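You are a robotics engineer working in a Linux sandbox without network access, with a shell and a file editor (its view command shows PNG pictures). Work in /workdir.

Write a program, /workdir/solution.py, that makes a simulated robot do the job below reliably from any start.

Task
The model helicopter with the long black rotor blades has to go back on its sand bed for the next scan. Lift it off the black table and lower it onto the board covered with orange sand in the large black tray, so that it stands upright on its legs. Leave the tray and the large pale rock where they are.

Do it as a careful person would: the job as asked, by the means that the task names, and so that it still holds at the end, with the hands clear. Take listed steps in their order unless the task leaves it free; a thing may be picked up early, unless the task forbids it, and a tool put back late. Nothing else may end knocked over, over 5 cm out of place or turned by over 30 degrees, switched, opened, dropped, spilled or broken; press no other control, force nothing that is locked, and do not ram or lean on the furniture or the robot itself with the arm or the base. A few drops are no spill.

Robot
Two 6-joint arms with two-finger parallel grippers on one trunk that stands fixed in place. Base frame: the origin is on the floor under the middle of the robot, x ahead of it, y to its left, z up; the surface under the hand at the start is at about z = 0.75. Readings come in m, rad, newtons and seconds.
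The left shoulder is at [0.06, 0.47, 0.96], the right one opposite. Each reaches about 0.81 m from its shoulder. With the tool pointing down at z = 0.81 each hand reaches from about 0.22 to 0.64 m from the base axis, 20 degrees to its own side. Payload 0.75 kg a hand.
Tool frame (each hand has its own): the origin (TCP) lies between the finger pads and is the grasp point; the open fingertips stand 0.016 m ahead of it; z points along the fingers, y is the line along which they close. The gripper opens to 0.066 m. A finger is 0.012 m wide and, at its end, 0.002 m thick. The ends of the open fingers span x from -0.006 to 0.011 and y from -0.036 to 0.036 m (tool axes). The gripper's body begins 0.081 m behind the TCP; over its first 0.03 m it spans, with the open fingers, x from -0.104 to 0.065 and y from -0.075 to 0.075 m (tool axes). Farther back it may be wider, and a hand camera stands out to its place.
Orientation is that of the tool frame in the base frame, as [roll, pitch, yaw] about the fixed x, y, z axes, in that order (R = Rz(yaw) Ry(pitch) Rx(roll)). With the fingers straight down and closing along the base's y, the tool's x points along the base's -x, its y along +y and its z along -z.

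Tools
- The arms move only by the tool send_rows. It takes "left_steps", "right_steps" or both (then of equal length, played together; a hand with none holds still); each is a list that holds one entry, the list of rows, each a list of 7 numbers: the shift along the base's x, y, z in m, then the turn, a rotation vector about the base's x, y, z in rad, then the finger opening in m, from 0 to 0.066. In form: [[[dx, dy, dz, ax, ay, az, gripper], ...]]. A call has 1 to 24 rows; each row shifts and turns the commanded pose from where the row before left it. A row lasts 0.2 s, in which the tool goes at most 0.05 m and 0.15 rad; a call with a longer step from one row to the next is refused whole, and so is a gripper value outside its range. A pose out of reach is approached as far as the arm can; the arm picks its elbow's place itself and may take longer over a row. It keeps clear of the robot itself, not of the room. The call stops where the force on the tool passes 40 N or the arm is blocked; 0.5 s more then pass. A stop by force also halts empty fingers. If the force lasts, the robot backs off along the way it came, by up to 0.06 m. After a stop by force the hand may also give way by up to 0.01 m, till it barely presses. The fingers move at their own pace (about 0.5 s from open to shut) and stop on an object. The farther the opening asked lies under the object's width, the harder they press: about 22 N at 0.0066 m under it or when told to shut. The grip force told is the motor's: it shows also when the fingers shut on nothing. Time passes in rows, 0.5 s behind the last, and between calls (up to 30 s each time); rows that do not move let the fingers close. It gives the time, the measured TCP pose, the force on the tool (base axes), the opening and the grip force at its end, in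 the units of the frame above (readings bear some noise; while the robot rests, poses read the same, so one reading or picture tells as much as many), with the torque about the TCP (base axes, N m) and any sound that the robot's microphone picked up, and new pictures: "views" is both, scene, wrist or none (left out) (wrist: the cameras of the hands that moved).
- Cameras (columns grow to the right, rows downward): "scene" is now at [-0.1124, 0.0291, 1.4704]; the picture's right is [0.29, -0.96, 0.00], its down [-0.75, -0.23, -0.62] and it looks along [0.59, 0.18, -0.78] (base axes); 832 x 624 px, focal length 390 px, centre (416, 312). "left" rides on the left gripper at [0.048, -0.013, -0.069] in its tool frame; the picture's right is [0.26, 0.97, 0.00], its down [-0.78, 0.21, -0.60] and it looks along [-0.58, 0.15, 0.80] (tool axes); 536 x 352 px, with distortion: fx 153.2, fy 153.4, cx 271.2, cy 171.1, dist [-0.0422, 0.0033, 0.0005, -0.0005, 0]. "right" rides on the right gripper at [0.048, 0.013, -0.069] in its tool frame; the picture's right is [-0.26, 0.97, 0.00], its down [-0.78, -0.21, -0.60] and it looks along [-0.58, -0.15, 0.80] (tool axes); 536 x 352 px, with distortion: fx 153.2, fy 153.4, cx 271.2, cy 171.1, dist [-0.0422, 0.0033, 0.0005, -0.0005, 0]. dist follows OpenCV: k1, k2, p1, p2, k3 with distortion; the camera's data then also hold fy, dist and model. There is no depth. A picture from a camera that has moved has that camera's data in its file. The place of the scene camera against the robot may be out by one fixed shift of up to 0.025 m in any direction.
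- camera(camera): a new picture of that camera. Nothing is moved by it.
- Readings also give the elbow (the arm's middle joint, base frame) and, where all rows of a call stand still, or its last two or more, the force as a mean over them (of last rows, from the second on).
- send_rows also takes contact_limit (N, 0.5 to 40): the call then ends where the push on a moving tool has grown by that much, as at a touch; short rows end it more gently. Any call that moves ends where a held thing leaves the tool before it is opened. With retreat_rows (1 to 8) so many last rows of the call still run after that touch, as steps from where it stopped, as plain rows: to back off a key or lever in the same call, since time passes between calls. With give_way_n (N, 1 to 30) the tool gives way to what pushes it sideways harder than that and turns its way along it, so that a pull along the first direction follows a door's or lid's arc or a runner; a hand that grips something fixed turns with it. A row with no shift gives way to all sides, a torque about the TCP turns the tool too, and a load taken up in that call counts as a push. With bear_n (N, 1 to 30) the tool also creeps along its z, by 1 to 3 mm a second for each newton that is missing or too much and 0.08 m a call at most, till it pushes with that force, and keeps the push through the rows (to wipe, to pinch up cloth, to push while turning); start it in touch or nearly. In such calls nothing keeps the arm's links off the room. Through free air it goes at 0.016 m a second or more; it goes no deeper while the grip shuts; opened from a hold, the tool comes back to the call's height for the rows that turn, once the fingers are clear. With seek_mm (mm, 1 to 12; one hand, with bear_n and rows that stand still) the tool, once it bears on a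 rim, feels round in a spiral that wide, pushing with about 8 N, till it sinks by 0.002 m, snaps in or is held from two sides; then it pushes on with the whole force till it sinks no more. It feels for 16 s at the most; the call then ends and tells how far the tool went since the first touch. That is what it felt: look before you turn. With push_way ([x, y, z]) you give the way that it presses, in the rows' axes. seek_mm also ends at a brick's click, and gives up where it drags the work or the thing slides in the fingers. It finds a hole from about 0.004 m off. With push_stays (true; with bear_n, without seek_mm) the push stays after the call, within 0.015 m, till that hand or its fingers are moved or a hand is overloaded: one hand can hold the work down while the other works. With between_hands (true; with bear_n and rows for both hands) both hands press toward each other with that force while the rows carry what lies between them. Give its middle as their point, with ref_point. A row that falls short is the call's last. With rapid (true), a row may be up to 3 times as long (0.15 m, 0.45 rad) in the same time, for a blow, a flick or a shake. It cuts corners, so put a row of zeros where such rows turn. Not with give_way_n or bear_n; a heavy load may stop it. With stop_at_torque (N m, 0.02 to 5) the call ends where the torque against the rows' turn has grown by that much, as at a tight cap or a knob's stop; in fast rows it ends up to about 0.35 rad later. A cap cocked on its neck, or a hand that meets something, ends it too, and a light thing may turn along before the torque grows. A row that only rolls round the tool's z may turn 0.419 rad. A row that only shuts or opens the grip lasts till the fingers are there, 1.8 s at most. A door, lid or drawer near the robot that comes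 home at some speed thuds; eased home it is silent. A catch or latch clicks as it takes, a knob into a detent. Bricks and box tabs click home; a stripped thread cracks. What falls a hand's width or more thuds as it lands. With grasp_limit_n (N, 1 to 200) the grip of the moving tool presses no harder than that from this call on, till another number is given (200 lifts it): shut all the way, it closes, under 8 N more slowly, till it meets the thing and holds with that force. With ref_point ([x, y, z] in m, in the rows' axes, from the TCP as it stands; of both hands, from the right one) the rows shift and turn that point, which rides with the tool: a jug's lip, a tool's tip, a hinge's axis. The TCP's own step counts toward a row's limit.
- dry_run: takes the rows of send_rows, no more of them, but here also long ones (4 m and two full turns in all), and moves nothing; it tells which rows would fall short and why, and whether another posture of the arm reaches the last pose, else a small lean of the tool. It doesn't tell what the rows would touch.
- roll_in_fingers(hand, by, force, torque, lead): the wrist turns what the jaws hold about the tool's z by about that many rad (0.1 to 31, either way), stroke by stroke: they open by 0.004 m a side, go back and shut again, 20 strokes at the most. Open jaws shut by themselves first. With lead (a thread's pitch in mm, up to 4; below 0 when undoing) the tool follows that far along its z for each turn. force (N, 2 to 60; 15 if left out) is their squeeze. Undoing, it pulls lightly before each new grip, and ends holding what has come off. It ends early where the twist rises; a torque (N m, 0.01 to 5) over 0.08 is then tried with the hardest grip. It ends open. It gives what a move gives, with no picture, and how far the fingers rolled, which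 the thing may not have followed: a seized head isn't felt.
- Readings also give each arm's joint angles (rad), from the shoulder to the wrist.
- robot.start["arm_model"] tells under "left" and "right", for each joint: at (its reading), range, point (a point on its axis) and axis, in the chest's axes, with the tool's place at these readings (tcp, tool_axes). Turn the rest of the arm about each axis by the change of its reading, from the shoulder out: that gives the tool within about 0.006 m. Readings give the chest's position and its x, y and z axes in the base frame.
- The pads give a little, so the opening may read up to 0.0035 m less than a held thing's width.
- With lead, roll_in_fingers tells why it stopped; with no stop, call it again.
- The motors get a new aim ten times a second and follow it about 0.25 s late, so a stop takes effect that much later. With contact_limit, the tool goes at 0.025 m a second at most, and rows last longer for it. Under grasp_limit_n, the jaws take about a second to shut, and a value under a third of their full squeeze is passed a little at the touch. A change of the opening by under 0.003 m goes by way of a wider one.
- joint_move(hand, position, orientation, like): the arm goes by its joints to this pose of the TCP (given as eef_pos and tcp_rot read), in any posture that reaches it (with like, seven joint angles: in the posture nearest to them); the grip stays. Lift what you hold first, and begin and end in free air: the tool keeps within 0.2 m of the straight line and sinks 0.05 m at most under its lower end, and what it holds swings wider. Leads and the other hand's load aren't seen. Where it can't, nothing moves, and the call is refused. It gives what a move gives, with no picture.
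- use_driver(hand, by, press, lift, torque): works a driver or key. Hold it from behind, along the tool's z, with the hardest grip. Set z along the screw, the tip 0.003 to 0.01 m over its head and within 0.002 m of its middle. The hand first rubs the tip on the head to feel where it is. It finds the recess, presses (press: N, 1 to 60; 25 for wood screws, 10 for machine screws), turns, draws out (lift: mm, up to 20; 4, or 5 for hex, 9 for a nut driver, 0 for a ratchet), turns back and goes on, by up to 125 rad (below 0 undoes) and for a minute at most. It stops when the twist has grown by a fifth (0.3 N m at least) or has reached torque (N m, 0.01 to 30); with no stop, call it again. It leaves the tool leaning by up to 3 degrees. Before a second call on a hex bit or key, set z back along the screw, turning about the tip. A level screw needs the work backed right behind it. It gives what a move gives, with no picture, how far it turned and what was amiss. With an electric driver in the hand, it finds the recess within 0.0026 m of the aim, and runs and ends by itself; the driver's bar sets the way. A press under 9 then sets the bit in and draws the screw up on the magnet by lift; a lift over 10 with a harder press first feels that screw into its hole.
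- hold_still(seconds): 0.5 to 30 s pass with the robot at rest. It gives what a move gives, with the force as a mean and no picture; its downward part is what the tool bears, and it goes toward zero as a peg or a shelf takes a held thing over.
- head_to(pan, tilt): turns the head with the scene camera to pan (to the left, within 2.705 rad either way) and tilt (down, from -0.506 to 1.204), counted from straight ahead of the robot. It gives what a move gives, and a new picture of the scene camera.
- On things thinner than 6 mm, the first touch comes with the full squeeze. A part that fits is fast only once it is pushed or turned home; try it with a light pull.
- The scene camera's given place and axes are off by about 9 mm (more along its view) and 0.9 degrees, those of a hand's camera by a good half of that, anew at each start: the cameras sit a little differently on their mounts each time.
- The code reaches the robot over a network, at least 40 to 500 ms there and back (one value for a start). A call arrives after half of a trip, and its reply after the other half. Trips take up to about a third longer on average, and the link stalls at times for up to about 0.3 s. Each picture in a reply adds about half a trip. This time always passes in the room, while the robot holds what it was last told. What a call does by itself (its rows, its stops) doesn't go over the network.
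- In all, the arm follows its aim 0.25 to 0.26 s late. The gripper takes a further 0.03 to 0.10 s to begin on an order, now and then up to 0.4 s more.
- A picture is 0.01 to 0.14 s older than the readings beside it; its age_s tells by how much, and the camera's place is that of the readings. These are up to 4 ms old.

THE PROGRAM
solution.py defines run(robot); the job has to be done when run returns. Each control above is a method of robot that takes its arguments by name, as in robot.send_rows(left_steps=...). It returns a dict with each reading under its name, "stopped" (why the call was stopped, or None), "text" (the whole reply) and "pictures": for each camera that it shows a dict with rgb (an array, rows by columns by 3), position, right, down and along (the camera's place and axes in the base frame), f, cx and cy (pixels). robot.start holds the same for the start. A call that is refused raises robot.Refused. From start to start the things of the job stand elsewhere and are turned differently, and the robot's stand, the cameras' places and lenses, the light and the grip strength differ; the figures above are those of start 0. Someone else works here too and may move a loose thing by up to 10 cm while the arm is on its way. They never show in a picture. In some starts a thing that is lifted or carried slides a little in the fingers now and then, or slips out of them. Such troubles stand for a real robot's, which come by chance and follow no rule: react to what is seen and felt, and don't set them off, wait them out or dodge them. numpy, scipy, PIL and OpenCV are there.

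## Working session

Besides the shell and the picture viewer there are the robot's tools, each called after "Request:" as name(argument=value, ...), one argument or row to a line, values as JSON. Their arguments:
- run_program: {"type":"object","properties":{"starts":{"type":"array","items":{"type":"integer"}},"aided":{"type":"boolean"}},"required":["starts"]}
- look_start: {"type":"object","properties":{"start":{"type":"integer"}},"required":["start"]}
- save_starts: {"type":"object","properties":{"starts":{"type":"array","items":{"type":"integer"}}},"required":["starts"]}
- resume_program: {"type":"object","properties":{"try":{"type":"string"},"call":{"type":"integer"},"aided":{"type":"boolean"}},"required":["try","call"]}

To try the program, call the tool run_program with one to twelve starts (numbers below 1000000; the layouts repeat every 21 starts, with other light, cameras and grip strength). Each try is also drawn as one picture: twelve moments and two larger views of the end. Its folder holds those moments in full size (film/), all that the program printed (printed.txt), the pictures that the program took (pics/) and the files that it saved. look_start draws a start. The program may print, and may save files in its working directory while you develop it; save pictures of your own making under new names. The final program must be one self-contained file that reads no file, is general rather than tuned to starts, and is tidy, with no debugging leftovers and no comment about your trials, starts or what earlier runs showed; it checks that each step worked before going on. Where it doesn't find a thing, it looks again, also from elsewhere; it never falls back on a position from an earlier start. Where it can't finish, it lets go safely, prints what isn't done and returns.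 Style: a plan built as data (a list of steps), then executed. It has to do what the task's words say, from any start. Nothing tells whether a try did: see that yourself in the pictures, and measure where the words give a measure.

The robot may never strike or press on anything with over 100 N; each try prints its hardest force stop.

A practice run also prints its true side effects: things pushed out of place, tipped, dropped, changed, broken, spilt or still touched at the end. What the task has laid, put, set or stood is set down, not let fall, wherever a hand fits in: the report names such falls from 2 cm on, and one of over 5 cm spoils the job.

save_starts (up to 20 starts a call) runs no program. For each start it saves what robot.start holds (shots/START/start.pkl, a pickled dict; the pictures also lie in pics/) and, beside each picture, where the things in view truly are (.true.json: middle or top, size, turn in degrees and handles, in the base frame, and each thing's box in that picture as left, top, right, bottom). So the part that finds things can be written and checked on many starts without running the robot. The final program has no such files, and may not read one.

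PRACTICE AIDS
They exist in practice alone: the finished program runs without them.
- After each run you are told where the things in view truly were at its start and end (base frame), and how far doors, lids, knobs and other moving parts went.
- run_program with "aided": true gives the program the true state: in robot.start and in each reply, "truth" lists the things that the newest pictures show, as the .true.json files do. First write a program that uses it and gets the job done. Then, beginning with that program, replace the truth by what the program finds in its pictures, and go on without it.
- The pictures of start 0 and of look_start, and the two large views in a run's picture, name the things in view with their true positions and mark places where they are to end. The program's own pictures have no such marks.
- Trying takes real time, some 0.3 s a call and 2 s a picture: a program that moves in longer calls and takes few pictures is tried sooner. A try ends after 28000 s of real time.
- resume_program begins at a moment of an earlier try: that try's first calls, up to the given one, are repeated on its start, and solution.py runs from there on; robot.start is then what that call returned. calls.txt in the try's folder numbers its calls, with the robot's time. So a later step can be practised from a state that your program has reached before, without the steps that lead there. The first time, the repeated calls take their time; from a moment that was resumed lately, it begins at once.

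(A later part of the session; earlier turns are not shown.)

```bash
cd /workdir; ls; ls dev runs; wc -l dev/main.py; cat dev/main.py
```

```text
dev
pics
runs
shots
solution.py
start0
summ.py
dev:
ex1.py
ex2.py
ex3.py
grip.py
kin.py
lib.py
main.py
mont.py
rect.py
show.py
t1.py
t2.py
t3.py
t4.py
t5.py
t6.py
tau.py
trace.py
vis.py

runs:
002_start2
003_start2
004_start2
005_start2
005_start7
581 dev/main.py
"""Put the model helicopter back on its sand bed.

The tiled panel on top of the helicopter tells its whole pose in any camera.
The left hand comes in level through a gap between the rotor blades, pinches
that panel next to the mast, carries the helicopter low over the tray, squares
its legs to the board and sets it down by touch.
"""
from collections import namedtuple

import cv2
import numpy as np
from scipy import ndimage
from scipy.spatial.transform import Rotation

# The things (m, rad). The helicopter's frame lies on the ground amid its feet.
TABLE_Z = 0.75
SAND_Z = TABLE_Z + 0.017
SAND_SIZE = np.array([0.47, 0.344])
FOOT_SPAN = 0.263
PANEL_CENTRE = np.array([0.0119, 0.0142, 0.2253])
MAST_LEAN = np.radians(8.0) * np.array([-0.766, 0.643, 0.0])
TILE = 0.022
TILE_ROWS = ("RODROG", "DRODGO", "ODGGDR", "ROGGOD", "DGODRO", "GDRODR")
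TILE_RGB = {"R": (170, 96, 76), "D": (143, 89, 77), "O": (177, 113, 80), "G": (73, 72, 72)}
JOINT_RGB = (98, 80, 76)
BLADE_GAPS = np.radians([10.0, 100.0, 190.0, 280.0])

# The hand's places, as distances from the mast and heights over the panel.
HOLD_RADIUS = 0.042
CLEAR_RADIUS = 0.112
FAR_LOOK = (0.11, 0.16)
NEAR_LOOK = (0.09, 0.10)
OPENING = 0.044
CARRY_HEIGHT = 0.075
HOVER_HEIGHT = 0.04

HEAD_POSES = ((0.2, 0.85), (0.55, 0.85), (-0.15, 0.85), (0.2, 1.1))
PARK = {"left": (0.30, 0.56, 1.20), "right": (0.28, -0.52, 1.15)}
FINGERS_DOWN = np.diag([-1.0, 1.0, -1.0])
ATTEMPTS = 6


class Setback(Exception):
    """A step's check failed."""


# ---------------------------------------------------------------- poses

def pose(position=(0, 0, 0), rotation=np.eye(3)):
    out = np.eye(4)
    out[:3, :3], out[:3, 3] = rotation, position
    return out


def turn(vector):
    return Rotation.from_rotvec(vector).as_matrix()


def turn_between(a, b):
    """The rotation vector that takes pose a's axes to pose b's."""
    return Rotation.from_matrix(b[:3, :3] @ a[:3, :3].T).as_rotvec()


def shifted(frame, by):
    return pose(by) @ frame


def raised(frame, by):
    return shifted(frame, (0, 0, by))


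def between(a, b, share):
    return pose(a[:3, 3] + share * (b[:3, 3] - a[:3, 3]), turn(share * turn_between(a, b)) @ a[:3, :3])


def gap(a, b):
    """Distance and angle between two poses."""
    return np.linalg.norm(a[:3, 3] - b[:3, 3]), np.linalg.norm(turn_between(a, b))


def wrap(angle, period=2 * np.pi):
    return (angle + period / 2) % period - period / 2


PANEL_ON_FEET = pose(PANEL_CENTRE, turn(MAST_LEAN))


def standing_panel(x, y, z, yaw):
    """The panel of a helicopter that stands upright at this place."""
    return pose((x, y, z), turn((0, 0, yaw))) @ PANEL_ON_FEET


def stance(panel):
    """The middle between the feet, the yaw and the tilt that go with a panel's pose."""
    feet = panel @ np.linalg.inv(PANEL_ON_FEET)
    yaw = np.arctan2(feet[1, 0] - feet[0, 1], feet[0, 0] + feet[1, 1])
    return feet[:3, 3], yaw, np.arccos(min(feet[2, 2], 1.0))


def hand_at(panel, azimuth, radius, height=0.0):
    """The tool pointing at the mast, with one finger over the panel's plane and one under it."""
    out, up = np.array([np.cos(azimuth), np.sin(azimuth), 0.0]), np.array([0.0, 0.0, 1.0])
    return panel @ pose(radius * out + height * up, np.c_[np.cross(out, up), up, -out])


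# ---------------------------------------------------------------- seeing

class View:
    """A picture with its camera; shift corrects the camera's place."""

    def __init__(self, picture, shift=0.0):
        self.rgb = np.asarray(picture["rgb"], np.float32)
        self.position = np.array(picture["position"], float) + shift
        self.axes = np.array([picture["right"], picture["down"], picture["along"]], float).T
        self.focal = np.array([picture["f"], picture.get("fy", picture["f"])], float)
        self.centre = np.array([picture["cx"], picture["cy"]], float) - 0.5
        self.dist = np.array(picture.get("dist", np.zeros(5)), float)

    def project(self, points):
        local = (points - self.position) @ self.axes
        x, y = np.moveaxis(np.clip(local[..., :2] / np.maximum(local[..., 2:], 1e-3), -2.8, 2.8), -1, 0)
        k1, k2, p1, p2, k3 = self.dist
        r = x * x + y * y
        radial = 1 + r * (k1 + r * (k2 + r * k3))
        bent = np.stack([x * radial + 2 * p1 * x * y + p2 * (r + 2 * x * x),
                         y * radial + 2 * p2 * x * y + p1 * (r + 2 * y * y)], -1)
        return bent * self.focal + self.centre

    def sample(self, points, image=None):
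        """The colours seen at points of the room (black outside the picture)."""
        pixels = self.project(points).astype(np.float32)
        grid = pixels if pixels.ndim == 3 else pixels[None]
        colours = cv2.remap(self.rgb if image is None else image, grid, None, cv2.INTER_LINEAR)
        return colours if pixels.ndim == 3 else colours[0]


def level_grid(centre, reach, step):
    line = np.arange(-reach, reach + step / 2, step)
    x, y = np.meshgrid(line, line, indexing="ij")
    return np.stack([x, y, 0 * x], -1) + centre


def redness(colours):
    return colours[..., 0] - colours[..., 2]


def panel_model():
    """The tiles' middles and colours, and a fine picture of the panel with each point's place."""
    colours = np.array([[TILE_RGB[tile] for tile in row] for row in TILE_ROWS], np.float32)
    u, v = np.meshgrid(np.arange(6) - 2.5, 2.5 - np.arange(6))
    middles = np.stack([u, v, 0 * u], -1) * TILE
    middles[2:4, 2:4] *= 1.3  # beside the hub
    fine = (np.arange(160) - 79.5) / 24
    u, v = np.meshgrid(fine, -fine)
    texture = colours[np.clip(3 - v, 0, 5).astype(int), np.clip(3 + u, 0, 5).astype(int)]
    outmost = np.maximum(abs(u), abs(v))
    texture[(abs(wrap(u, 1)) < 0.04) | (abs(wrap(v, 1)) < 0.04) | (outmost > 3)] = JOINT_RGB
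    used = (outmost < 3.05) & (np.hypot(u, v) > 0.75)
    used[::2], used[:, ::2] = False, False
    return middles.reshape(-1, 3), colours.reshape(-1, 3), texture, used, np.c_[u[used], v[used], 0 * u[used]] * TILE


TILE_MIDDLES, TILE_COLOURS, TEXTURE, TEXTURE_USED, TEXTURE_POINTS = panel_model()


def likeness(seen, model, floor):
    """Correlation along the last axis; contrast under the floor counts little."""
    seen, model = seen - seen.mean(-1, keepdims=True), model - model.mean()
    return seen @ model / (np.linalg.norm(model) + 1e-6) / (np.linalg.norm(seen, axis=-1) + floor)


def panel_guesses(view, centres, rotations, count):
    """The most panel-like of the poses given by a grid of centres and a list of rotations."""
    image = cv2.GaussianBlur(view.rgb, (0, 0), 1.0)
    found = []
    for grid in centres:
        colours = view.sample(grid, image)
        reddish = (redness(colours) > 0.1 * colours.sum(-1) + 3) & (colours[..., 0] > colours[..., 1])
        width = int(5 * TILE / np.linalg.norm(grid[1, 0] - grid[0, 0]))
        places = grid[ndimage.uniform_filter(reddish.astype(float), width) > 0.3][:30000]
        for rotation in rotations if len(places) else ():
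            tiles = view.sample(places[:, None] + TILE_MIDDLES @ rotation.T, image)
            score = (likeness(redness(tiles), redness(TILE_COLOURS), 20)
                     + likeness(tiles[..., 1], TILE_COLOURS[:, 1], 20))
            found.append((score.max(), pose(places[score.argmax()], rotation)))
    return [guess for _, guess in sorted(found, key=lambda item: -item[0])[:count]]


def fit_panel(view, panel):
    """Refine a panel's pose by matching its pattern to the picture, from coarse to fine."""
    centre, rotation = panel[:3, 3].copy(), panel[:3, :3].copy()
    tile_px = TILE * view.focal[0] / np.linalg.norm(centre - view.position)
    weight = np.ones(len(TEXTURE_POINTS))
    for blur in (0.25, 0.14, 0.07):
        model = cv2.GaussianBlur(TEXTURE, (0, 0), 24 * np.hypot(blur, 0.9 / tile_px))[TEXTURE_USED]
        image = cv2.GaussianBlur(view.rgb, (0, 0), max(0.8 * blur * tile_px, 0.5))
        shading = np.c_[model[:, :2], np.ones(len(model)), TEXTURE_POINTS[:, :2]]
        for _ in range(10):
            arms = TEXTURE_POINTS @ rotation.T
            nudges = np.array([0.001 * axis + 0 * arms for axis in np.eye(3)]
                              + [0.015 * np.cross(axis, arms) for axis in np.eye(3)])
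            seen = view.sample(centre + arms, image)
            slope = (view.sample(centre + arms + nudges, image) - view.sample(centre + arms - nudges, image)) / 2
            basis = np.linalg.qr(shading * weight[:, None])[0]
            slope = slope * weight[:, None]
            slope = (slope - basis @ (basis.T @ slope)).reshape(6, -1)
            miss = seen - shading @ np.linalg.lstsq(shading * weight[:, None], seen * weight[:, None], rcond=None)[0]
            step = -np.linalg.solve(slope @ slope.T + np.eye(6), slope @ (miss * weight[:, None]).ravel())
            step = np.clip(1.5 * step, -6, 6)
            centre, rotation = centre + 0.001 * step[:3], turn(0.015 * step[3:]) @ rotation
            size = np.linalg.norm(miss, axis=1)
            weight = 1 / np.sqrt(1 + (size / (1.5 * np.median(size) + 1)) ** 4)
    return pose(centre, rotation)


def panel_quality(view, panel):
    """How well the tiles in sight agree with the pattern: 0 for no panel, up to 1."""
    spots = np.array([(u, v, 0) for u in (-1, 0, 1) for v in (-1, 0, 1)]) * 0.2 * TILE
    tiles = view.sample((TILE_MIDDLES[:, None] + spots) @ panel[:3, :3].T + panel[:3, 3])
    coloured = redness(TILE_COLOURS) > 30
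    level = np.percentile(redness(tiles)[coloured], 70)
    in_sight = coloured & (redness(tiles).min(1) > 0.45 * level)
    tiles = tiles.mean(1)
    if level < 20 or in_sight.sum() < 14 or (redness(tiles)[~coloured] > 0.5 * level).any():
        return 0.0
    return min(likeness(tiles[in_sight, k], TILE_COLOURS[in_sight, k], 1) for k in (0, 1))


def best_panel(view, guesses):
    for guess in guesses:
        panel = fit_panel(view, guess)
        if panel_quality(view, panel) > 0.4:
            return panel
    return None


def search_panel(view):
    """The panel of a helicopter that stands anywhere on the table or the tray, or None."""
    centres = [level_grid((0.55, 0.15, TABLE_Z + PANEL_CENTRE[2] + lift), 0.6, 0.007) for lift in (-0.015, 0.025)]
    rotations = [standing_panel(0, 0, 0, yaw)[:3, :3] for yaw in np.radians(np.arange(0, 360, 7.5))]
    return best_panel(view, panel_guesses(view, centres, rotations, 8))


def panel_near(view, expected, reach=0.09):
    """The panel about where it is expected, or None."""
    centres = [level_grid(expected[:3, 3] + (0, 0, lift), reach, 0.005) for lift in (-0.025, 0, 0.025)]
    rotations = [turn((0, 0, yaw)) @ expected[:3, :3] for yaw in np.radians([-14, -7, 0, 7, 14])]
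    return best_panel(view, panel_guesses(view, centres, rotations, 5))


Bed = namedtuple("Bed", "centre yaw")


def find_sand(view):
    """The middle of the sand and the direction of its long side, or None."""
    grid = level_grid((0.6, 0.0, SAND_Z), 0.6, 0.003)
    hue, saturation, value = cv2.split(cv2.cvtColor(view.sample(grid) / 255, cv2.COLOR_RGB2HSV))
    sand = ndimage.binary_opening((hue > 23) & (hue < 46) & (saturation > 0.48) & (value > 0.4), iterations=3)
    labels, count = ndimage.label(ndimage.binary_dilation(sand, iterations=12))
    if not count:
        return None
    points = grid[sand & (labels == 1 + np.bincount(labels[sand], minlength=count + 1)[1:].argmax())]
    centre, size, angle = cv2.minAreaRect((1000 * points[:, :2]).astype(np.float32))
    excess = np.sort(size)[::-1] / 1000 - SAND_SIZE
    if not (-0.05 < excess[0] < 0.06 and -0.02 < excess[1] < 0.045):
        return None
    return Bed(np.array(centre) / 1000, wrap(np.radians(angle + 90 * (size[0] < size[1])), np.pi))


def margin_on(bed, panel):
    """How far inside the sand's edge the outermost foot is."""
    middle, yaw, _ = stance(panel)
    offset = (turn((0, 0, -bed.yaw)) @ np.r_[middle[:2] - bed.centre, 0])[:2]
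    span = FOOT_SPAN * (abs(np.cos(yaw - bed.yaw)) + abs(np.sin(yaw - bed.yaw)))
    return ((SAND_SIZE - span) / 2 - abs(offset)).min()


# ---------------------------------------------------------------- reaching

class Arm:
    """Closed-form joint angles of the left arm, whose last three axes meet in the wrist."""

    def __init__(self, start):
        model = start["arm_model"]["left"]
        points = np.array(model["point"])
        upper, fore = points[3] - points[1], points[5] - points[3]
        self.shoulder = np.array(start["chest position"]) + points[1] @ np.array(start["chest axes"])
        self.upper, self.fore = np.linalg.norm(upper), np.linalg.norm(fore)
        self.hand = np.linalg.norm(model["tcp"] - points[5])
        self.kink = model["at"][3] - np.arccos(upper @ fore / self.upper / self.fore)
        self.limits = np.array(model["range"])

    def wrist(self, tool):
        return tool[:3, 3] - self.hand * tool[:3, 2] - self.shoulder

    def joints(self, tool, bend):
        """The seven angles with the wrist bent this way (+1 or -1), or None out of reach."""
        wrist = self.wrist(tool)
        cosine = (wrist @ wrist - self.upper ** 2 - self.fore ** 2) / (2 * self.upper * self.fore)
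        if abs(cosine) >= 1:
            return None
        elbow, heading = np.arccos(cosine), np.arctan2(wrist[1], wrist[0])
        lean = (np.arctan2(np.hypot(*wrist[:2]), wrist[2])
                - np.arctan2(self.fore * np.sin(elbow), self.upper + self.fore * cosine))
        rest = (turn((0, 0, heading)) @ turn((0, lean + elbow, 0))).T @ tool[:3, :3]
        roll = np.arctan2(bend * rest[1, 2], bend * rest[0, 2])
        spin = np.arctan2(bend * rest[2, 1], -bend * rest[2, 0])
        pitch = bend * np.arccos(np.clip(rest[2, 2], -1, 1))
        return np.array([-heading, lean - self.kink, 0.0, elbow + self.kink, -roll, pitch, -spin])

    def strain(self, path, bend):
        """How near a path of tool poses comes to the arm's limits; infinite where it can't be followed."""
        worst, last = 0.0, None
        for tool in path:
            joints = self.joints(tool, bend)
            if joints is None or (last is not None and abs(joints - last).max() > 1.2):
                return np.inf
            wrist = self.wrist(tool)
            room = np.r_[np.delete(np.minimum(joints - self.limits[:, 0], self.limits[:, 1] - joints), 2) / 0.3,
                         (abs(joints[5]) - 0.1) / 0.3,
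                         (np.hypot(*wrist[:2]) - 0.13) / 0.1,
                         (self.upper + self.fore - 0.005 - np.linalg.norm(wrist)) / 0.025].min()
            if room <= 0.1:
                return np.inf
            worst, last = max(worst, 1 / min(room, 1.0) - 1), joints
        return worst


Hold = namedtuple("Hold", "azimuth bend swing offset skew")


def panel_on_bed(bed, yaw, hold):
    """The panel's pose with the helicopter on the sand, at the square yaw nearest to the given one."""
    x, y = bed.centre + hold.offset * np.array([np.cos(bed.yaw), np.sin(bed.yaw)])
    return standing_panel(x, y, SAND_Z, yaw + wrap(bed.yaw - yaw, np.pi / 2) + hold.skew)


def carry_path(start, goal, count):
    """Panel poses at carrying height from over the start to over the goal."""
    height = TABLE_Z + PANEL_CENTRE[2] + CARRY_HEIGHT
    start, goal = (raised(end, max(height - end[2, 3], HOVER_HEIGHT)) for end in (start, goal))
    return [between(start, goal, share) for share in np.linspace(0, 1, count)]


def choose_hold(arm, panel, bed):
    """The side to take the panel from and the spot on the sand that suit the arm best, or None."""
    yaw = stance(panel)[1]
    best, lowest = None, np.inf
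    options = [(abs(aside) / 10 + abs(offset) / 0.02 + abs(skew) / 4, aside, offset, skew)
               for aside in range(-15, 16, 5) for offset in (0, -0.02, -0.04, -0.06) for skew in (0, 3, 6)]
    for price, aside, offset, skew in sorted(options):
        for azimuth in BLADE_GAPS + np.radians(aside) if price < lowest else ():
            for bend in (-1, 1):
                pick = [hand_at(panel, azimuth, *place) for place in
                        (FAR_LOOK, NEAR_LOOK, (CLEAR_RADIUS, 0.0), (HOLD_RADIUS, 0.0))]
                if np.isinf(arm.strain(pick, bend)):
                    continue
                for swing in np.radians([-180, -90, 0, 90, 180]) + wrap(bed.yaw - yaw, np.pi / 2):
                    hold = Hold(azimuth, bend, swing, offset, np.radians(skew))
                    goal = panel_on_bed(bed, yaw + swing, hold)
                    if abs(swing) > 2.9 or arm.joints(hand_at(goal, azimuth, HOLD_RADIUS), bend) is None:
                        continue
                    path = pick + [hand_at(on_way, azimuth, HOLD_RADIUS) for on_way in carry_path(panel, goal, 10)]
                    path += [hand_at(goal, azimuth, radius) for radius in (HOLD_RADIUS, CLEAR_RADIUS)]
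                    cost = price + 2 * arm.strain(path, bend) + 0.3 * abs(swing)
                    if cost < lowest:
                        best, lowest = hold, cost
    return best


# ---------------------------------------------------------------- the job

class Job:
    """The robot, what is known so far, and the steps."""

    def __init__(self, robot):
        self.robot, self.now, self.arm = robot, robot.start, Arm(robot.start)
        self.opening = {"left": OPENING, "right": OPENING}
        self.camera_shift = np.zeros(3)
        self.bed = self.panel = self.hold = self.goal = self.in_hand = None
        self.engaged = False

    # Moving

    def tool(self, hand="left"):
        return pose(self.now[hand + "_eef_pos"], Rotation.from_euler("xyz", self.now[hand + "_tcp_rot"]).as_matrix())

    def send(self, rows, hand="left", **options):
        rows = [[*map(float, row), self.opening[hand]] for row in rows]
        self.now = self.robot.send_rows(**{hand + "_steps": [rows]}, **options)
        return self.now["stopped"]

    def move(self, goal, hand="left", speed=0.15, pivot=np.eye(4)):
        """Go to a tool pose, easing in and out; the pivot (in the tool's frame) goes straight."""
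        start, end = self.tool(hand) @ pivot, goal @ pivot
        distance, angle = gap(start, end)
        seconds = max(distance / speed, angle / (3 * speed))
        legs = int(seconds / 4.4) + 1
        for leg in range(legs):
            shares = (leg + (1 - np.cos(np.linspace(0, np.pi, int(5 * seconds / legs) + 3))) / 2) / legs
            path = [between(start, end, share) @ np.linalg.inv(pivot) for share in shares]
            stopped = self.send([np.r_[b[:3, 3] - a[:3, 3], turn_between(a, b)] for a, b in zip(path, path[1:])], hand)
            if stopped:
                raise Setback(f"the {hand} hand was stopped: {stopped}")

    def reach(self, goal, **how):
        """Move, then make up for what the soft joints fell short."""
        for _ in range(4):
            self.move(goal, **how)
            distance, angle = gap(self.tool(), goal)
            if distance < 0.004 and angle < 0.025:
                return
        if distance > 0.015 or angle > 0.08:
            raise Setback("the hand does not get to its place")

    def change_posture(self, goal, joints):
        self.now = self.robot.joint_move(hand="left", position=goal[:3, 3].tolist(), like=joints.tolist(),
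                                         orientation=Rotation.from_matrix(goal[:3, :3]).as_euler("xyz").tolist())
        if self.now["stopped"]:
            raise Setback(f"the left arm was stopped: {self.now['stopped']}")

    def set_fingers(self, opening):
        self.opening["left"] = opening
        self.send(np.zeros((3, 6)))

    # Looking

    def view(self, camera):
        picture = self.robot.camera(camera=camera)["pictures"][camera]
        return View(picture, self.camera_shift if camera == "scene" else 0.0)

    def look_round(self, find, what):
        """Look from one head pose after another until find() gives something."""
        found = find(self.view("scene"))
        for pan, tilt in HEAD_POSES:
            if found is not None:
                return found
            self.now = self.robot.head_to(pan=pan, tilt=tilt)
            found = find(View(self.now["pictures"]["scene"], self.camera_shift))
        if found is None:
            raise Setback(f"{what} is not to be seen")
        return found

    def confirm(self, expected, tolerance, complaint):
        """The panel as the scene camera sees it, which must be where it is expected."""
        seen = self.look_round(lambda view: panel_near(view, expected), "the helicopter")
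        distance, angle = gap(seen, expected)
        if distance > tolerance or angle > 8 * tolerance:
            raise Setback(complaint)
        return seen

    def held_panel(self):
        return self.tool() @ self.in_hand

    # Steps

    def clear_view(self):
        for hand in ("right", "left"):
            park = pose(PARK[hand], FINGERS_DOWN)
            self.move(raised(self.tool(hand), max(park[2, 3] - self.tool(hand)[2, 3], 0)), hand, speed=0.12)
            if gap(self.tool(hand), park)[1] < 0.5:
                self.move(park, hand)
            else:
                self.change_posture(park, self.arm.joints(park, 1))
        self.now = self.robot.head_to(pan=HEAD_POSES[0][0], tilt=HEAD_POSES[0][1])

    def find_bed(self):
        self.bed = self.look_round(find_sand, "the sand bed")

    def find_helicopter(self):
        self.panel = self.look_round(search_panel, "the helicopter")

    def choose_side(self):
        self.hold = choose_hold(self.arm, self.panel, self.bed)
        if self.hold is None:
            raise Setback("no side of the helicopter is in reach")

    def line_up(self):
        """Measure the panel against the hand from above it, then sink level with it."""
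        azimuth = self.hold.azimuth
        above = hand_at(self.panel, azimuth, *FAR_LOOK)
        self.change_posture(raised(above, 0.05), self.arm.joints(raised(above, 0.05), self.hold.bend))
        for place in (FAR_LOOK, NEAR_LOOK):
            self.reach(hand_at(self.panel, azimuth, *place))
            seen = panel_near(self.view("left"), self.panel)
            if seen is None:
                raise Setback("the helicopter is not under the hand")
            self.panel = seen
        seen = self.confirm(self.panel, 0.08, "the helicopter was moved")
        self.camera_shift += self.panel[:3, 3] - seen[:3, 3]
        self.resting = shifted(seen, self.panel[:3, 3] - seen[:3, 3])
        self.move(hand_at(self.panel, azimuth, CLEAR_RADIUS, NEAR_LOOK[1]))
        self.engaged = True
        self.reach(hand_at(self.panel, azimuth, CLEAR_RADIUS), speed=0.07)
        self.view("left")
        self.confirm(self.resting, 0.012, "the helicopter was moved")

    def pinch(self):
        self.reach(hand_at(self.panel, self.hold.azimuth, HOLD_RADIUS), speed=0.04)
        self.view("left")
        self.confirm(self.resting, 0.012, "the helicopter was moved")
        self.set_fingers(0.0)
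        self.view("left")
        self.in_hand = np.linalg.inv(self.tool()) @ self.resting
        self.goal = panel_on_bed(self.bed, stance(self.panel)[1] + self.hold.swing, self.hold)

    def carry_to(self, panel, speed):
        self.move(panel @ np.linalg.inv(self.in_hand), speed=speed, pivot=self.in_hand)

    def lift(self):
        self.route = carry_path(self.resting, self.goal, 3)
        self.reach(self.route[0] @ np.linalg.inv(self.in_hand), speed=0.05)
        self.view("left")
        self.confirm(self.held_panel(), 0.03, "the helicopter did not come up with the hand")

    def carry(self):
        for panel in self.route[1:]:
            self.carry_to(panel, 0.08)
            self.view("left")
            self.confirm(self.held_panel(), 0.04, "the helicopter has shifted in the hand")

    def aim(self):
        """Level the helicopter and square it to the sand, seeing both in one picture."""
        for _ in range(5):
            seen = self.confirm(self.held_panel(), 0.04, "the helicopter has shifted in the hand")
            self.camera_shift += self.held_panel()[:3, 3] - seen[:3, 3]
            seen[:3, 3] = self.held_panel()[:3, 3]
            self.in_hand = np.linalg.inv(self.tool()) @ seen
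            self.find_bed()
            self.goal = panel_on_bed(self.bed, stance(seen)[1], self.hold)
            distance, angle = gap(seen, raised(self.goal, HOVER_HEIGHT))
            if distance < 0.007 and angle < 0.03:
                return
            self.carry_to(raised(self.goal, HOVER_HEIGHT), 0.05)
        if margin_on(self.bed, seen) < 0.01 or stance(seen)[2] > 0.07:
            raise Setback("the helicopter does not line up with the sand")

    def lower(self):
        self.carry_to(raised(self.goal, 0.02), 0.03)
        for _ in range(10):
            self.send([(0, 0, -0.002, 0, 0, 0)] * 2, views="wrist")

    def release(self):
        self.resting = self.held_panel()
        self.set_fingers(OPENING)
        self.in_hand = None

    def withdraw(self):
        self.move(self.tool() @ pose((0, 0, HOLD_RADIUS - CLEAR_RADIUS)), speed=0.04)
        self.move(raised(self.tool(), 0.15), speed=0.08)
        self.engaged = False

    def inspect(self):
        seen = self.confirm(self.resting, 0.03, "the helicopter does not stand where it was put")
        self.find_bed()
        margin, tilt = margin_on(self.bed, seen), stance(seen)[2]
        print(f"feet {1000 * margin:.0f} mm inside the sand's edge, tilt {np.degrees(tilt):.1f} degrees")


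PLAN = [
    ("move the hands out of the view", Job.clear_view),
    ("find the sand bed", Job.find_bed),
    ("find the helicopter", Job.find_helicopter),
    ("choose the side to take it from", Job.choose_side),
    ("line the hand up with its panel", Job.line_up),
    ("pinch the panel", Job.pinch),
    ("lift it off the table", Job.lift),
    ("carry it over the tray", Job.carry),
    ("level it over the sand", Job.aim),
    ("lower it onto the sand", Job.lower),
    ("let go", Job.release),
    ("draw the hand clear", Job.withdraw),
    ("check that it stands on the sand", Job.inspect),
]


def run(robot):
    job = Job(robot)
    for name, step in PLAN:
        print(name)
        step(job)
```

```bash
cd /workdir; cat dev/trace.py; echo ------; cat dev/show.py; echo ------; cat dev/mont.py; echo -----; cat dev/t6.py; echo ----; cat dev/ex3.py
```

```text
# ---- practice-only tracing
import pickle as _pk
_run = run
class _Spy:
    def __init__(s, r): s._r = r; s.log = []; s.start = r.start; s.Refused = r.Refused
    def __getattr__(s, n):
        f = getattr(s._r, n)
        def g(**kw):
            import sys
            fr = sys._getframe(1); names = []
            while fr and fr.f_code.co_name != 'run': names.append(fr.f_code.co_name); fr = fr.f_back
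            rep = f(**kw); s.log.append((n, names[::-1], kw, dict(rep))); return rep
        return g
def run(robot):
    spy = _Spy(robot)
    try: _run(spy)
    finally:
        for e in spy.log:
            e[3]['pictures'] = {c: {**p, 'rgb': cv2.imencode('.png', np.asarray(p['rgb']))[1]} for c, p in e[3].get('pictures', {}).items()}
        _pk.dump(({k: v for k, v in robot.start.items() if k != 'pictures'}, spy.log), open('log.pkl', 'wb'))
------
import sys,pickle,numpy as np
from scipy.spatial.transform import Rotation as Rot
np.set_printoptions(precision=3,suppress=True,linewidth=200)
st,log=pickle.load(open(sys.argv[1]+'/log.pkl','rb'))
a=int(sys.argv[2]) if len(sys.argv)>2 else 0; b=int(sys.argv[3]) if len(sys.argv)>3 else 999
for i,(n,names,kw,r) in enumerate(log,1):
    if not a<=i<=b: continue
    T={t['name']:t for t in r.get('truth',[])}
    h=T.get('model helicopter'); u=T.get('upper rotor'); l=T.get('lower rotor')
    tr='' if not h or not r.get('pictures') else f"H{h['centre']} y{h['yaw']:.0f} t{h['tilt']} f{h['foot_top_z'][0]} r{u and u['now']},{l and l['now']}"
    if 'left_eef_pos' not in r:
        if tr: print(i,names[0],'cam',kw.get('camera'),tr)
        continue
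    if 'right_steps' in kw: continue
    nr=len(kw['left_steps'][0]) if 'left_steps' in kw else n
    print(i,names[0],nr,r['time_s'],r['stopped'] or '',r['left_eef_pos'],'F',r['left_ft_force'],'w',r['left_grip_width'],r['left_grip_force'],np.round(np.delete(r['left_joint angles'],2),2).tolist() if '-q' in sys.argv else '',tr,*[f'{k}={v}' for k,v in r.items() if 'sound' in k])
------
import sys,cv2,numpy as np
# mont.py out cols scale gamma flip crop(x0,y0,x1,y1|-) files...
out,cols,sc,g,flip,crop=sys.argv[1:7]; cols=int(cols); sc=float(sc); ims=[]
for f in sys.argv[7:]:
    im=cv2.imread(f)
    if crop!='-':
        x0,y0,x1,y1=map(int,crop.split(',')); im=im[y0:y1,x0:x1]
    if flip=='1': im=im[::-1,::-1]
    im=(255*(im/255.)**float(g)).astype('uint8')
    im=cv2.resize(im,None,fx=sc,fy=sc,interpolation=cv2.INTER_CUBIC if sc>1 else cv2.INTER_AREA)
    cv2.putText(im,'/'.join(x for x in f.split('/') if x not in('runs','pics','film'))[:-4],(5,16),0,0.5,(0,255,0),1); ims.append(im)
h=max(i.shape[0] for i in ims); w=max(i.shape[1] for i in ims)
ims=[cv2.copyMakeBorder(i,0,h-i.shape[0],0,w-i.shape[1],0) for i in ims]
while len(ims)%cols: ims.append(ims[0]*0)
cv2.imwrite(out,np.vstack([np.hstack(ims[i:i+cols]) for i in range(0,len(ims),cols)]))
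-----
import sys,time; sys.path.insert(0,'dev')
from main import *
import pickle,json,os
np.set_printoptions(precision=3,suppress=True,linewidth=170)
st=pickle.load(open('shots/0/start.pkl','rb')); A=Arm(st)
print(A.joints(pose(st['left_eef_pos'],Rotation.from_euler('xyz',st['left_tcp_rot']).as_matrix()),1),st['left_joint angles'])
for s in sorted(int(x) for x in os.listdir('shots') if os.path.exists(f'shots/{x}/start.pkl')):
    d=pickle.load(open(f'shots/{s}/start.pkl','rb'))
    T={t['name']:t for c in ('left','right','scene') for t in json.load(open(f'shots/{s}/pics/000_{c}.true.json'))['things']}
    h=T['model helicopter']; P=standing_panel(*h['centre'][:2],0.75,np.radians(h['yaw']))
    t=time.time(); v=View(d['pictures']['scene']); p=search_panel(v); t1=time.time()-t
    b=find_sand(v); B=Bed(np.array(T['sandy wooden board']['top'][:2]),np.radians(-1))
    t=time.time(); H=choose_hold(A,P,B); t2=time.time()-t
    print(s,'%.1f %.1f'%(t1,t2),None if p is None else ((p[:3,3]-P[:3,3])*1e3,np.degrees(turn_between(P,p)),round(float(panel_quality(v,p)),2)),None if b is None else ((b.centre-B.centre)*1e3,round(np.degrees(b.yaw),1)),H and [round(np.degrees(H.azimuth)),H.bend,round(np.degrees(H.swing)),H.offset,round(np.degrees(H.skew))])
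----

def run(robot):
    job=Job(robot); job.clear_view(); arm=job.arm
    def tool_at(d,heading,z):
        h=np.radians(heading); zax=np.array([np.cos(h),np.sin(h),0]); up=np.array([0,0,1.])
        a=np.radians(-44); rho=np.sqrt(d*d-(z-0.96)**2)
        W=arm.shoulder+np.array([rho*np.cos(a),rho*np.sin(a),z-0.96])
        return pose(W+0.2*zax,np.c_[np.cross(up,zax),up,zax])
    def go(tag,g,**k):
        try: job.move(g,**k); s=''
        except Setback as e: s='STOP '+str(e)[28:150]
        F=np.array(job.now['left_ft_force']); t=job.tool()
        print(tag,'d %.3f'%np.linalg.norm(arm.wrist(t)),'err',np.round((t[:3,3]-g[:3,3])*1e3),'F',F,round(np.linalg.norm(F)),s)
    for bend in (-1,1):
        g=tool_at(0.5,-70,1.22); job.change_posture(g,arm.joints(g,bend))
        go('in',tool_at(0.5,-70,1.06))
        for d in (0.53,0.55,0.565,0.58):
            go(f'{bend} {d} out ',tool_at(d,-70,1.06),speed=0.08)
            go(f'{bend} {d} down',tool_at(d,-70,1.0),speed=0.04)
            go(f'{bend} {d} back',job.tool()@pose((0,0,-0.07)),speed=0.04)
            go(f'{bend} {d} up  ',tool_at(0.49,-70,1.06),speed=0.08)
        go('up',tool_at(0.5,-70,1.22))
```

```bash
cd /workdir; python dev/show.py runs/004_start2 -q; ls runs/004_start2 runs/004_start2/pics; python dev/t6.py
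```

```text
runs/004_start2:
calls.txt
film
film.png
log.pkl
pics
printed.txt
solution.py

runs/004_start2/pics:
000_left.json
000_left.png
000_right.json
000_right.png
000_scene.json
000_scene.png
007_scene.json
007_scene.png
008_scene.json
008_scene.png
009_scene.json
009_scene.png
014_left.json
014_left.png
016_left.json
016_left.png
017_scene.json
017_scene.png
020_left.json
020_left.png
021_scene.json
021_scene.png
024_left.json
024_left.png
025_scene.json
025_scene.png
027_left.json
027_left.png
031_left.json
031_left.png
032_scene.json
032_scene.png
034_left.json
034_left.png
035_scene.json
035_scene.png
037_left.json
037_left.png
038_scene.json
038_scene.png
039_scene.json
039_scene.png
040_scene.json
040_scene.png
[ 0.864  0.068  0.     1.286 -0.     1.799  0.862] [0.864, 0.066, 0.0, 1.286, 0.0, 1.799, 0.862]
0 3.0 0.8 (array([-39.07 ,  -7.21 ,   2.781]), array([0.866, 0.828, 0.186]), 0.9) (array([-31.392,  -0.232]), np.float64(-0.6)) [205, 1, 41, -0.02, 0]
2 2.1 1.3 (array([-15.984, -21.055,  12.869]), array([-0.78 ,  0.367, -1.033]), 0.72) (array([  8.798, -20.468]), np.float64(-1.5)) [200, -1, -2, -0.04, 0]
4 5.6 0.9 None (array([  2.068, -21.207]), np.float64(-1.0)) [200, -1, -59, -0.02, 0]
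5 5.3 0.0 None (array([29.5,  5.5]), np.float64(0.0)) [10, 1, -27, 0, 0]
6 5.2 0.2 None (array([ 8.5, -8. ]), np.float64(0.0)) [200, -1, -23, 0, 0]
7 2.0 0.5 (array([-23.288,   6.858,  -0.781]), array([-0.539,  0.203,  0.094]), 0.85) (array([-3.983, 14.424]), np.float64(-0.7)) [-5, 1, -70, 0, 0]
8 1.7 0.5 (array([ -6.56 , -32.588,   2.197]), array([ 0.661,  0.095, -0.284]), 0.7) (array([  2.543, -23.938]), np.float64(-1.2)) [0, 1, -33, 0, 0]
9 4.5 0.3 None (array([ 0.5, -9.5]), np.float64(0.0)) [20, -1, -18, 0, 0]
10 2.6 0.5 (array([-25.635, -34.481,  25.088]), array([0.105, 0.628, 0.181]), 0.87) (array([  9.039, -29.425]), np.float64(-1.1)) [205, -1, -7, 0, 0]
11 2.3 0.2 (array([ 13.895, -18.264,   5.027]), array([ 0.321,  0.123, -0.571]), 0.83) (array([ 32.802, -12.089]), np.float64(-1.6)) [285, -1, -1, 0, 0]
12 2.1 0.0 (array([-6.14 ,  2.807, 19.886]), array([ 0.251,  0.191, -0.229]), 0.78) (array([ 7.5, 11.5]), np.float64(0.0)) [280, 1, -2, 0, 0]
13 2.2 0.5 (array([-12.37 , -20.466,  17.303]), array([ 0.824, -0.53 , -0.655]), 0.62) (array([ 9.179, -7.725]), np.float64(-0.9)) [295, 1, 22, 0, 0]
14 2.2 0.3 (array([  1.653, -26.686,   6.297]), array([-1.272, -1.032,  0.433]), 0.9) (array([ 33.257, -27.736]), np.float64(-0.8)) [105, 1, 18, 0, 0]
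15 3.1 0.0 (array([-32.999, -19.45 ,   1.4  ]), array([-4.349,  5.62 , -2.424]), 0.61) (array([-15.526,  -3.445]), np.float64(-1.0)) [10, -1, -43, 0, 0]
17 2.6 0.0 (array([-12.74 ,  -8.643,  35.818]), array([-0.035,  1.035, -0.608]), 0.56) (array([27.809,  0.137]), np.float64(-1.2)) [280, 1, 5, 0, 0]
18 2.7 0.0 (array([  2.357,  10.013, -13.275]), array([0.21 , 0.197, 1.021]), 0.67) (array([10., 17.]), np.float64(0.0)) [280, 1, -5, 0, 0]
19 2.1 1.1 (array([-29.909,  -8.803,  18.742]), array([-0.143, -0.173, -1.111]), 0.83) (array([-4.889, -2.435]), np.float64(-1.6)) [185, -1, -39, -0.02, 3]Traceback (most recent call last):
  File "/workdir/dev/show.py", line 5, in <module>
    a=int(sys.argv[2]) if len(sys.argv)>2 else 0; b=int(sys.argv[3]) if len(sys.argv)>3 else 999
      ~~~^^^^^^^^^^^^^
ValueError: invalid literal for int() with base 10: '-q'
```

View /workdir/start0/pics/000_scene.png

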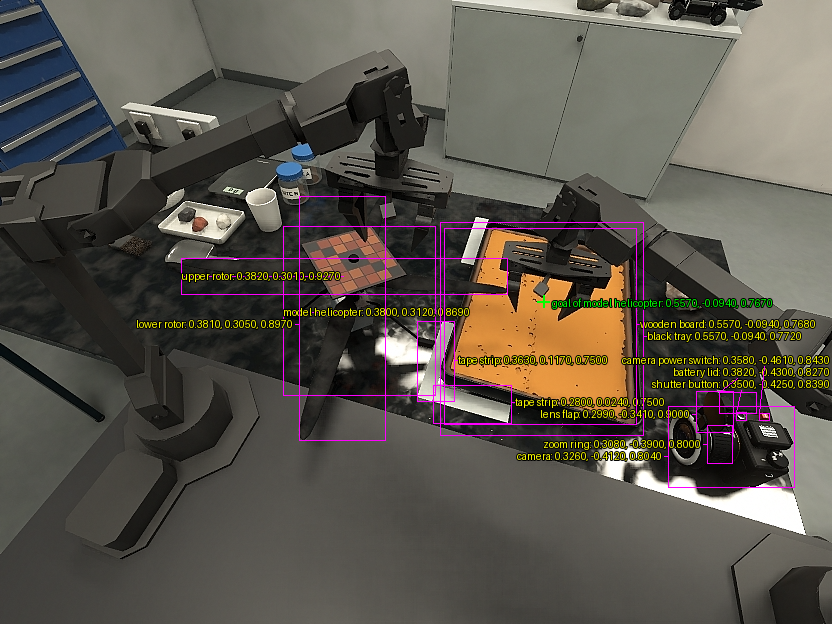

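```bash
cd /workdir; python dev/show.py runs/004_start2 0 99 -q; python dev/mont.py pics/m.png 3 1 0.7 0 - runs/004_start2/pics/0{14,16,20,24,27,31}_left.png
```

```text
3 clear_view 8 7.5  [0.3979, 0.2679, 1.2021] F [-19.6, 11.4, -28.1] w 0.0437 0.0 [0.54, 0.3, 0.66, 0.0, 2.17, 0.54] 
4 clear_view 12 10.5  [0.3016, 0.5645, 1.1992] F [11.0, 3.6, 10.1] w 0.0437 0.0 [-0.37, -0.21, 1.32, -0.0, 2.06, -0.37] 
5 clear_view head_to 11.6  [0.3012, 0.5652, 1.1992] F [9.4, 2.4, 6.2] w 0.0437 0.1 [-0.37, -0.21, 1.32, -0.0, 2.06, -0.38] H[0.489, 0.311, 0.869] y-89 t0 f0.75 r0.0,-0.0
6 find_bed cam scene H[0.489, 0.311, 0.869] y-89 t0 f0.75 r0.0,-0.0
7 find_helicopter cam scene H[0.489, 0.311, 0.869] y-89 t0 f0.75 r0.0,-0.0
8 line_up joint_move 23.1  [0.4581, 0.3653, 1.2047] F [-11.0, -5.5, -4.7] w 0.0437 0.0 [-0.23, -0.11, 1.79, -1.68, -1.36, 0.0] 
9 line_up 3 24.3  [0.4601, 0.3677, 1.1681] F [2.2, -0.7, 5.3] w 0.0437 0.1 [-0.24, -0.08, 1.9, -1.63, -1.36, -0.17] 
10 line_up 2 25.3  [0.4593, 0.3677, 1.162] F [1.4, -0.2, 5.1] w 0.0437 0.1 [-0.24, -0.07, 1.91, -1.63, -1.36, -0.17] 
11 line_up cam left H[0.489, 0.311, 0.869] y-89 t0 f0.75 r0.0,-0.0
12 line_up 4 27.5  [0.4514, 0.366, 1.0843] F [1.0, 1.1, 5.5] w 0.0437 0.0 [-0.24, 0.01, 2.07, -1.62, -1.37, -0.43] 
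13 line_up cam left H[0.489, 0.311, 0.869] y-89 t0 f0.75 r0.0,-0.0
14 line_up cam scene H[0.489, 0.311, 0.869] y-89 t0 f0.75 r0.0,-0.0
15 line_up 2 30.3  [0.4468, 0.3836, 1.0838] F [-1.3, -2.3, 3.1] w 0.0437 0.1 [-0.3, 0.02, 2.07, -1.63, -1.43, -0.43] 
16 line_up 9 32.7  [0.4345, 0.3953, 0.9857] F [2.1, 0.3, 5.0] w 0.0437 0.1 [-0.35, 0.23, 2.21, -1.62, -1.46, -0.78] 
17 line_up cam left H[0.489, 0.311, 0.869] y-89 t0 f0.75 r0.0,-0.0
18 line_up cam scene H[0.489, 0.311, 0.869] y-89 t0 f0.75 r0.0,-0.0
19 pinch 10 36.3  [0.4564, 0.3306, 0.9746] F [-11.7, 0.4, 3.6] w 0.0437 0.0 [-0.14, 0.26, 2.2, -1.46, -1.31, -0.8] 
20 pinch 2 37.2  [0.4609, 0.3293, 0.9761] F [-11.6, -0.2, 3.3] w 0.0437 0.0 [-0.13, 0.27, 2.18, -1.45, -1.31, -0.8] 
21 pinch cam left H[0.489, 0.311, 0.869] y-89 t0 f0.75 r-8.2,-0.0
22 pinch cam scene H[0.489, 0.311, 0.869] y-89 t0 f0.75 r-8.2,-0.0
23 pinch 3 39.7  [0.4634, 0.3289, 0.9817] F [-1.3, 2.2, 5.7] w 0.0028 29.0 [-0.13, 0.27, 2.17, -1.44, -1.31, -0.8] 
24 pinch cam left H[0.49, 0.311, 0.869] y-89 t0 f0.75 r-8.2,-0.1
25 lift 9 42.2  [0.4643, 0.3288, 1.0373] F [1.0, 1.3, -13.1] w 0.0028 28.7 [-0.13, 0.12, 2.11, -1.52, -1.28, -0.53] 
26 lift 4 43.6  [0.4639, 0.3289, 1.0583] F [1.5, -0.9, -11.9] w 0.0028 29.2 [-0.13, 0.08, 2.1, -1.52, -1.28, -0.52] 
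27 lift cam left H[0.491, 0.311, 0.948] y-89 t0 f0.828 r-8.3,0.1
28 lift cam scene H[0.491, 0.311, 0.948] y-89 t0 f0.828 r-8.3,0.1
29 carry 15 48.1  [0.5118, 0.1221, 1.0697] F [-13.9, 8.5, -4.6] w 0.0028 29.1 [0.41, 0.3, 1.75, -1.25, -0.82, -0.53] 
30 carry cam left H[0.543, 0.106, 0.958] y-90 t2 f0.832 r-8.3,0.1
31 carry cam scene H[0.543, 0.106, 0.958] y-90 t2 f0.832 r-8.3,0.1
32 carry 15 52.7  [0.5636, -0.0901, 1.0521] F [-19.5, 17.2, -1.2] w 0.0028 28.7 [0.72, 0.9, 0.74, -1.72, -0.47, 0.15] 
33 carry cam left H[0.592, -0.109, 0.943] y-90 t0 f0.823 r-8.8,0.5
34 carry cam scene H[0.592, -0.109, 0.943] y-90 t0 f0.823 r-8.8,0.5
35 aim cam scene H[0.592, -0.109, 0.943] y-90 t0 f0.823 r-8.8,0.5
36 aim cam scene H[0.592, -0.109, 0.944] y-90 t1 f0.823 r-8.8,0.5
37 aim 5 56.1 stopped in row 5 (left hand): the force on the tool passed its limit at 40 N (the readings are from after the stop); the commanded pose is now the measured one [0.5501, -0.0885, 1.0077] F [-17.0, 13.7, 0.4] w 0.0028 29.3 [0.73, 0.88, 0.9, -1.57, -0.46, -0.04] 
```

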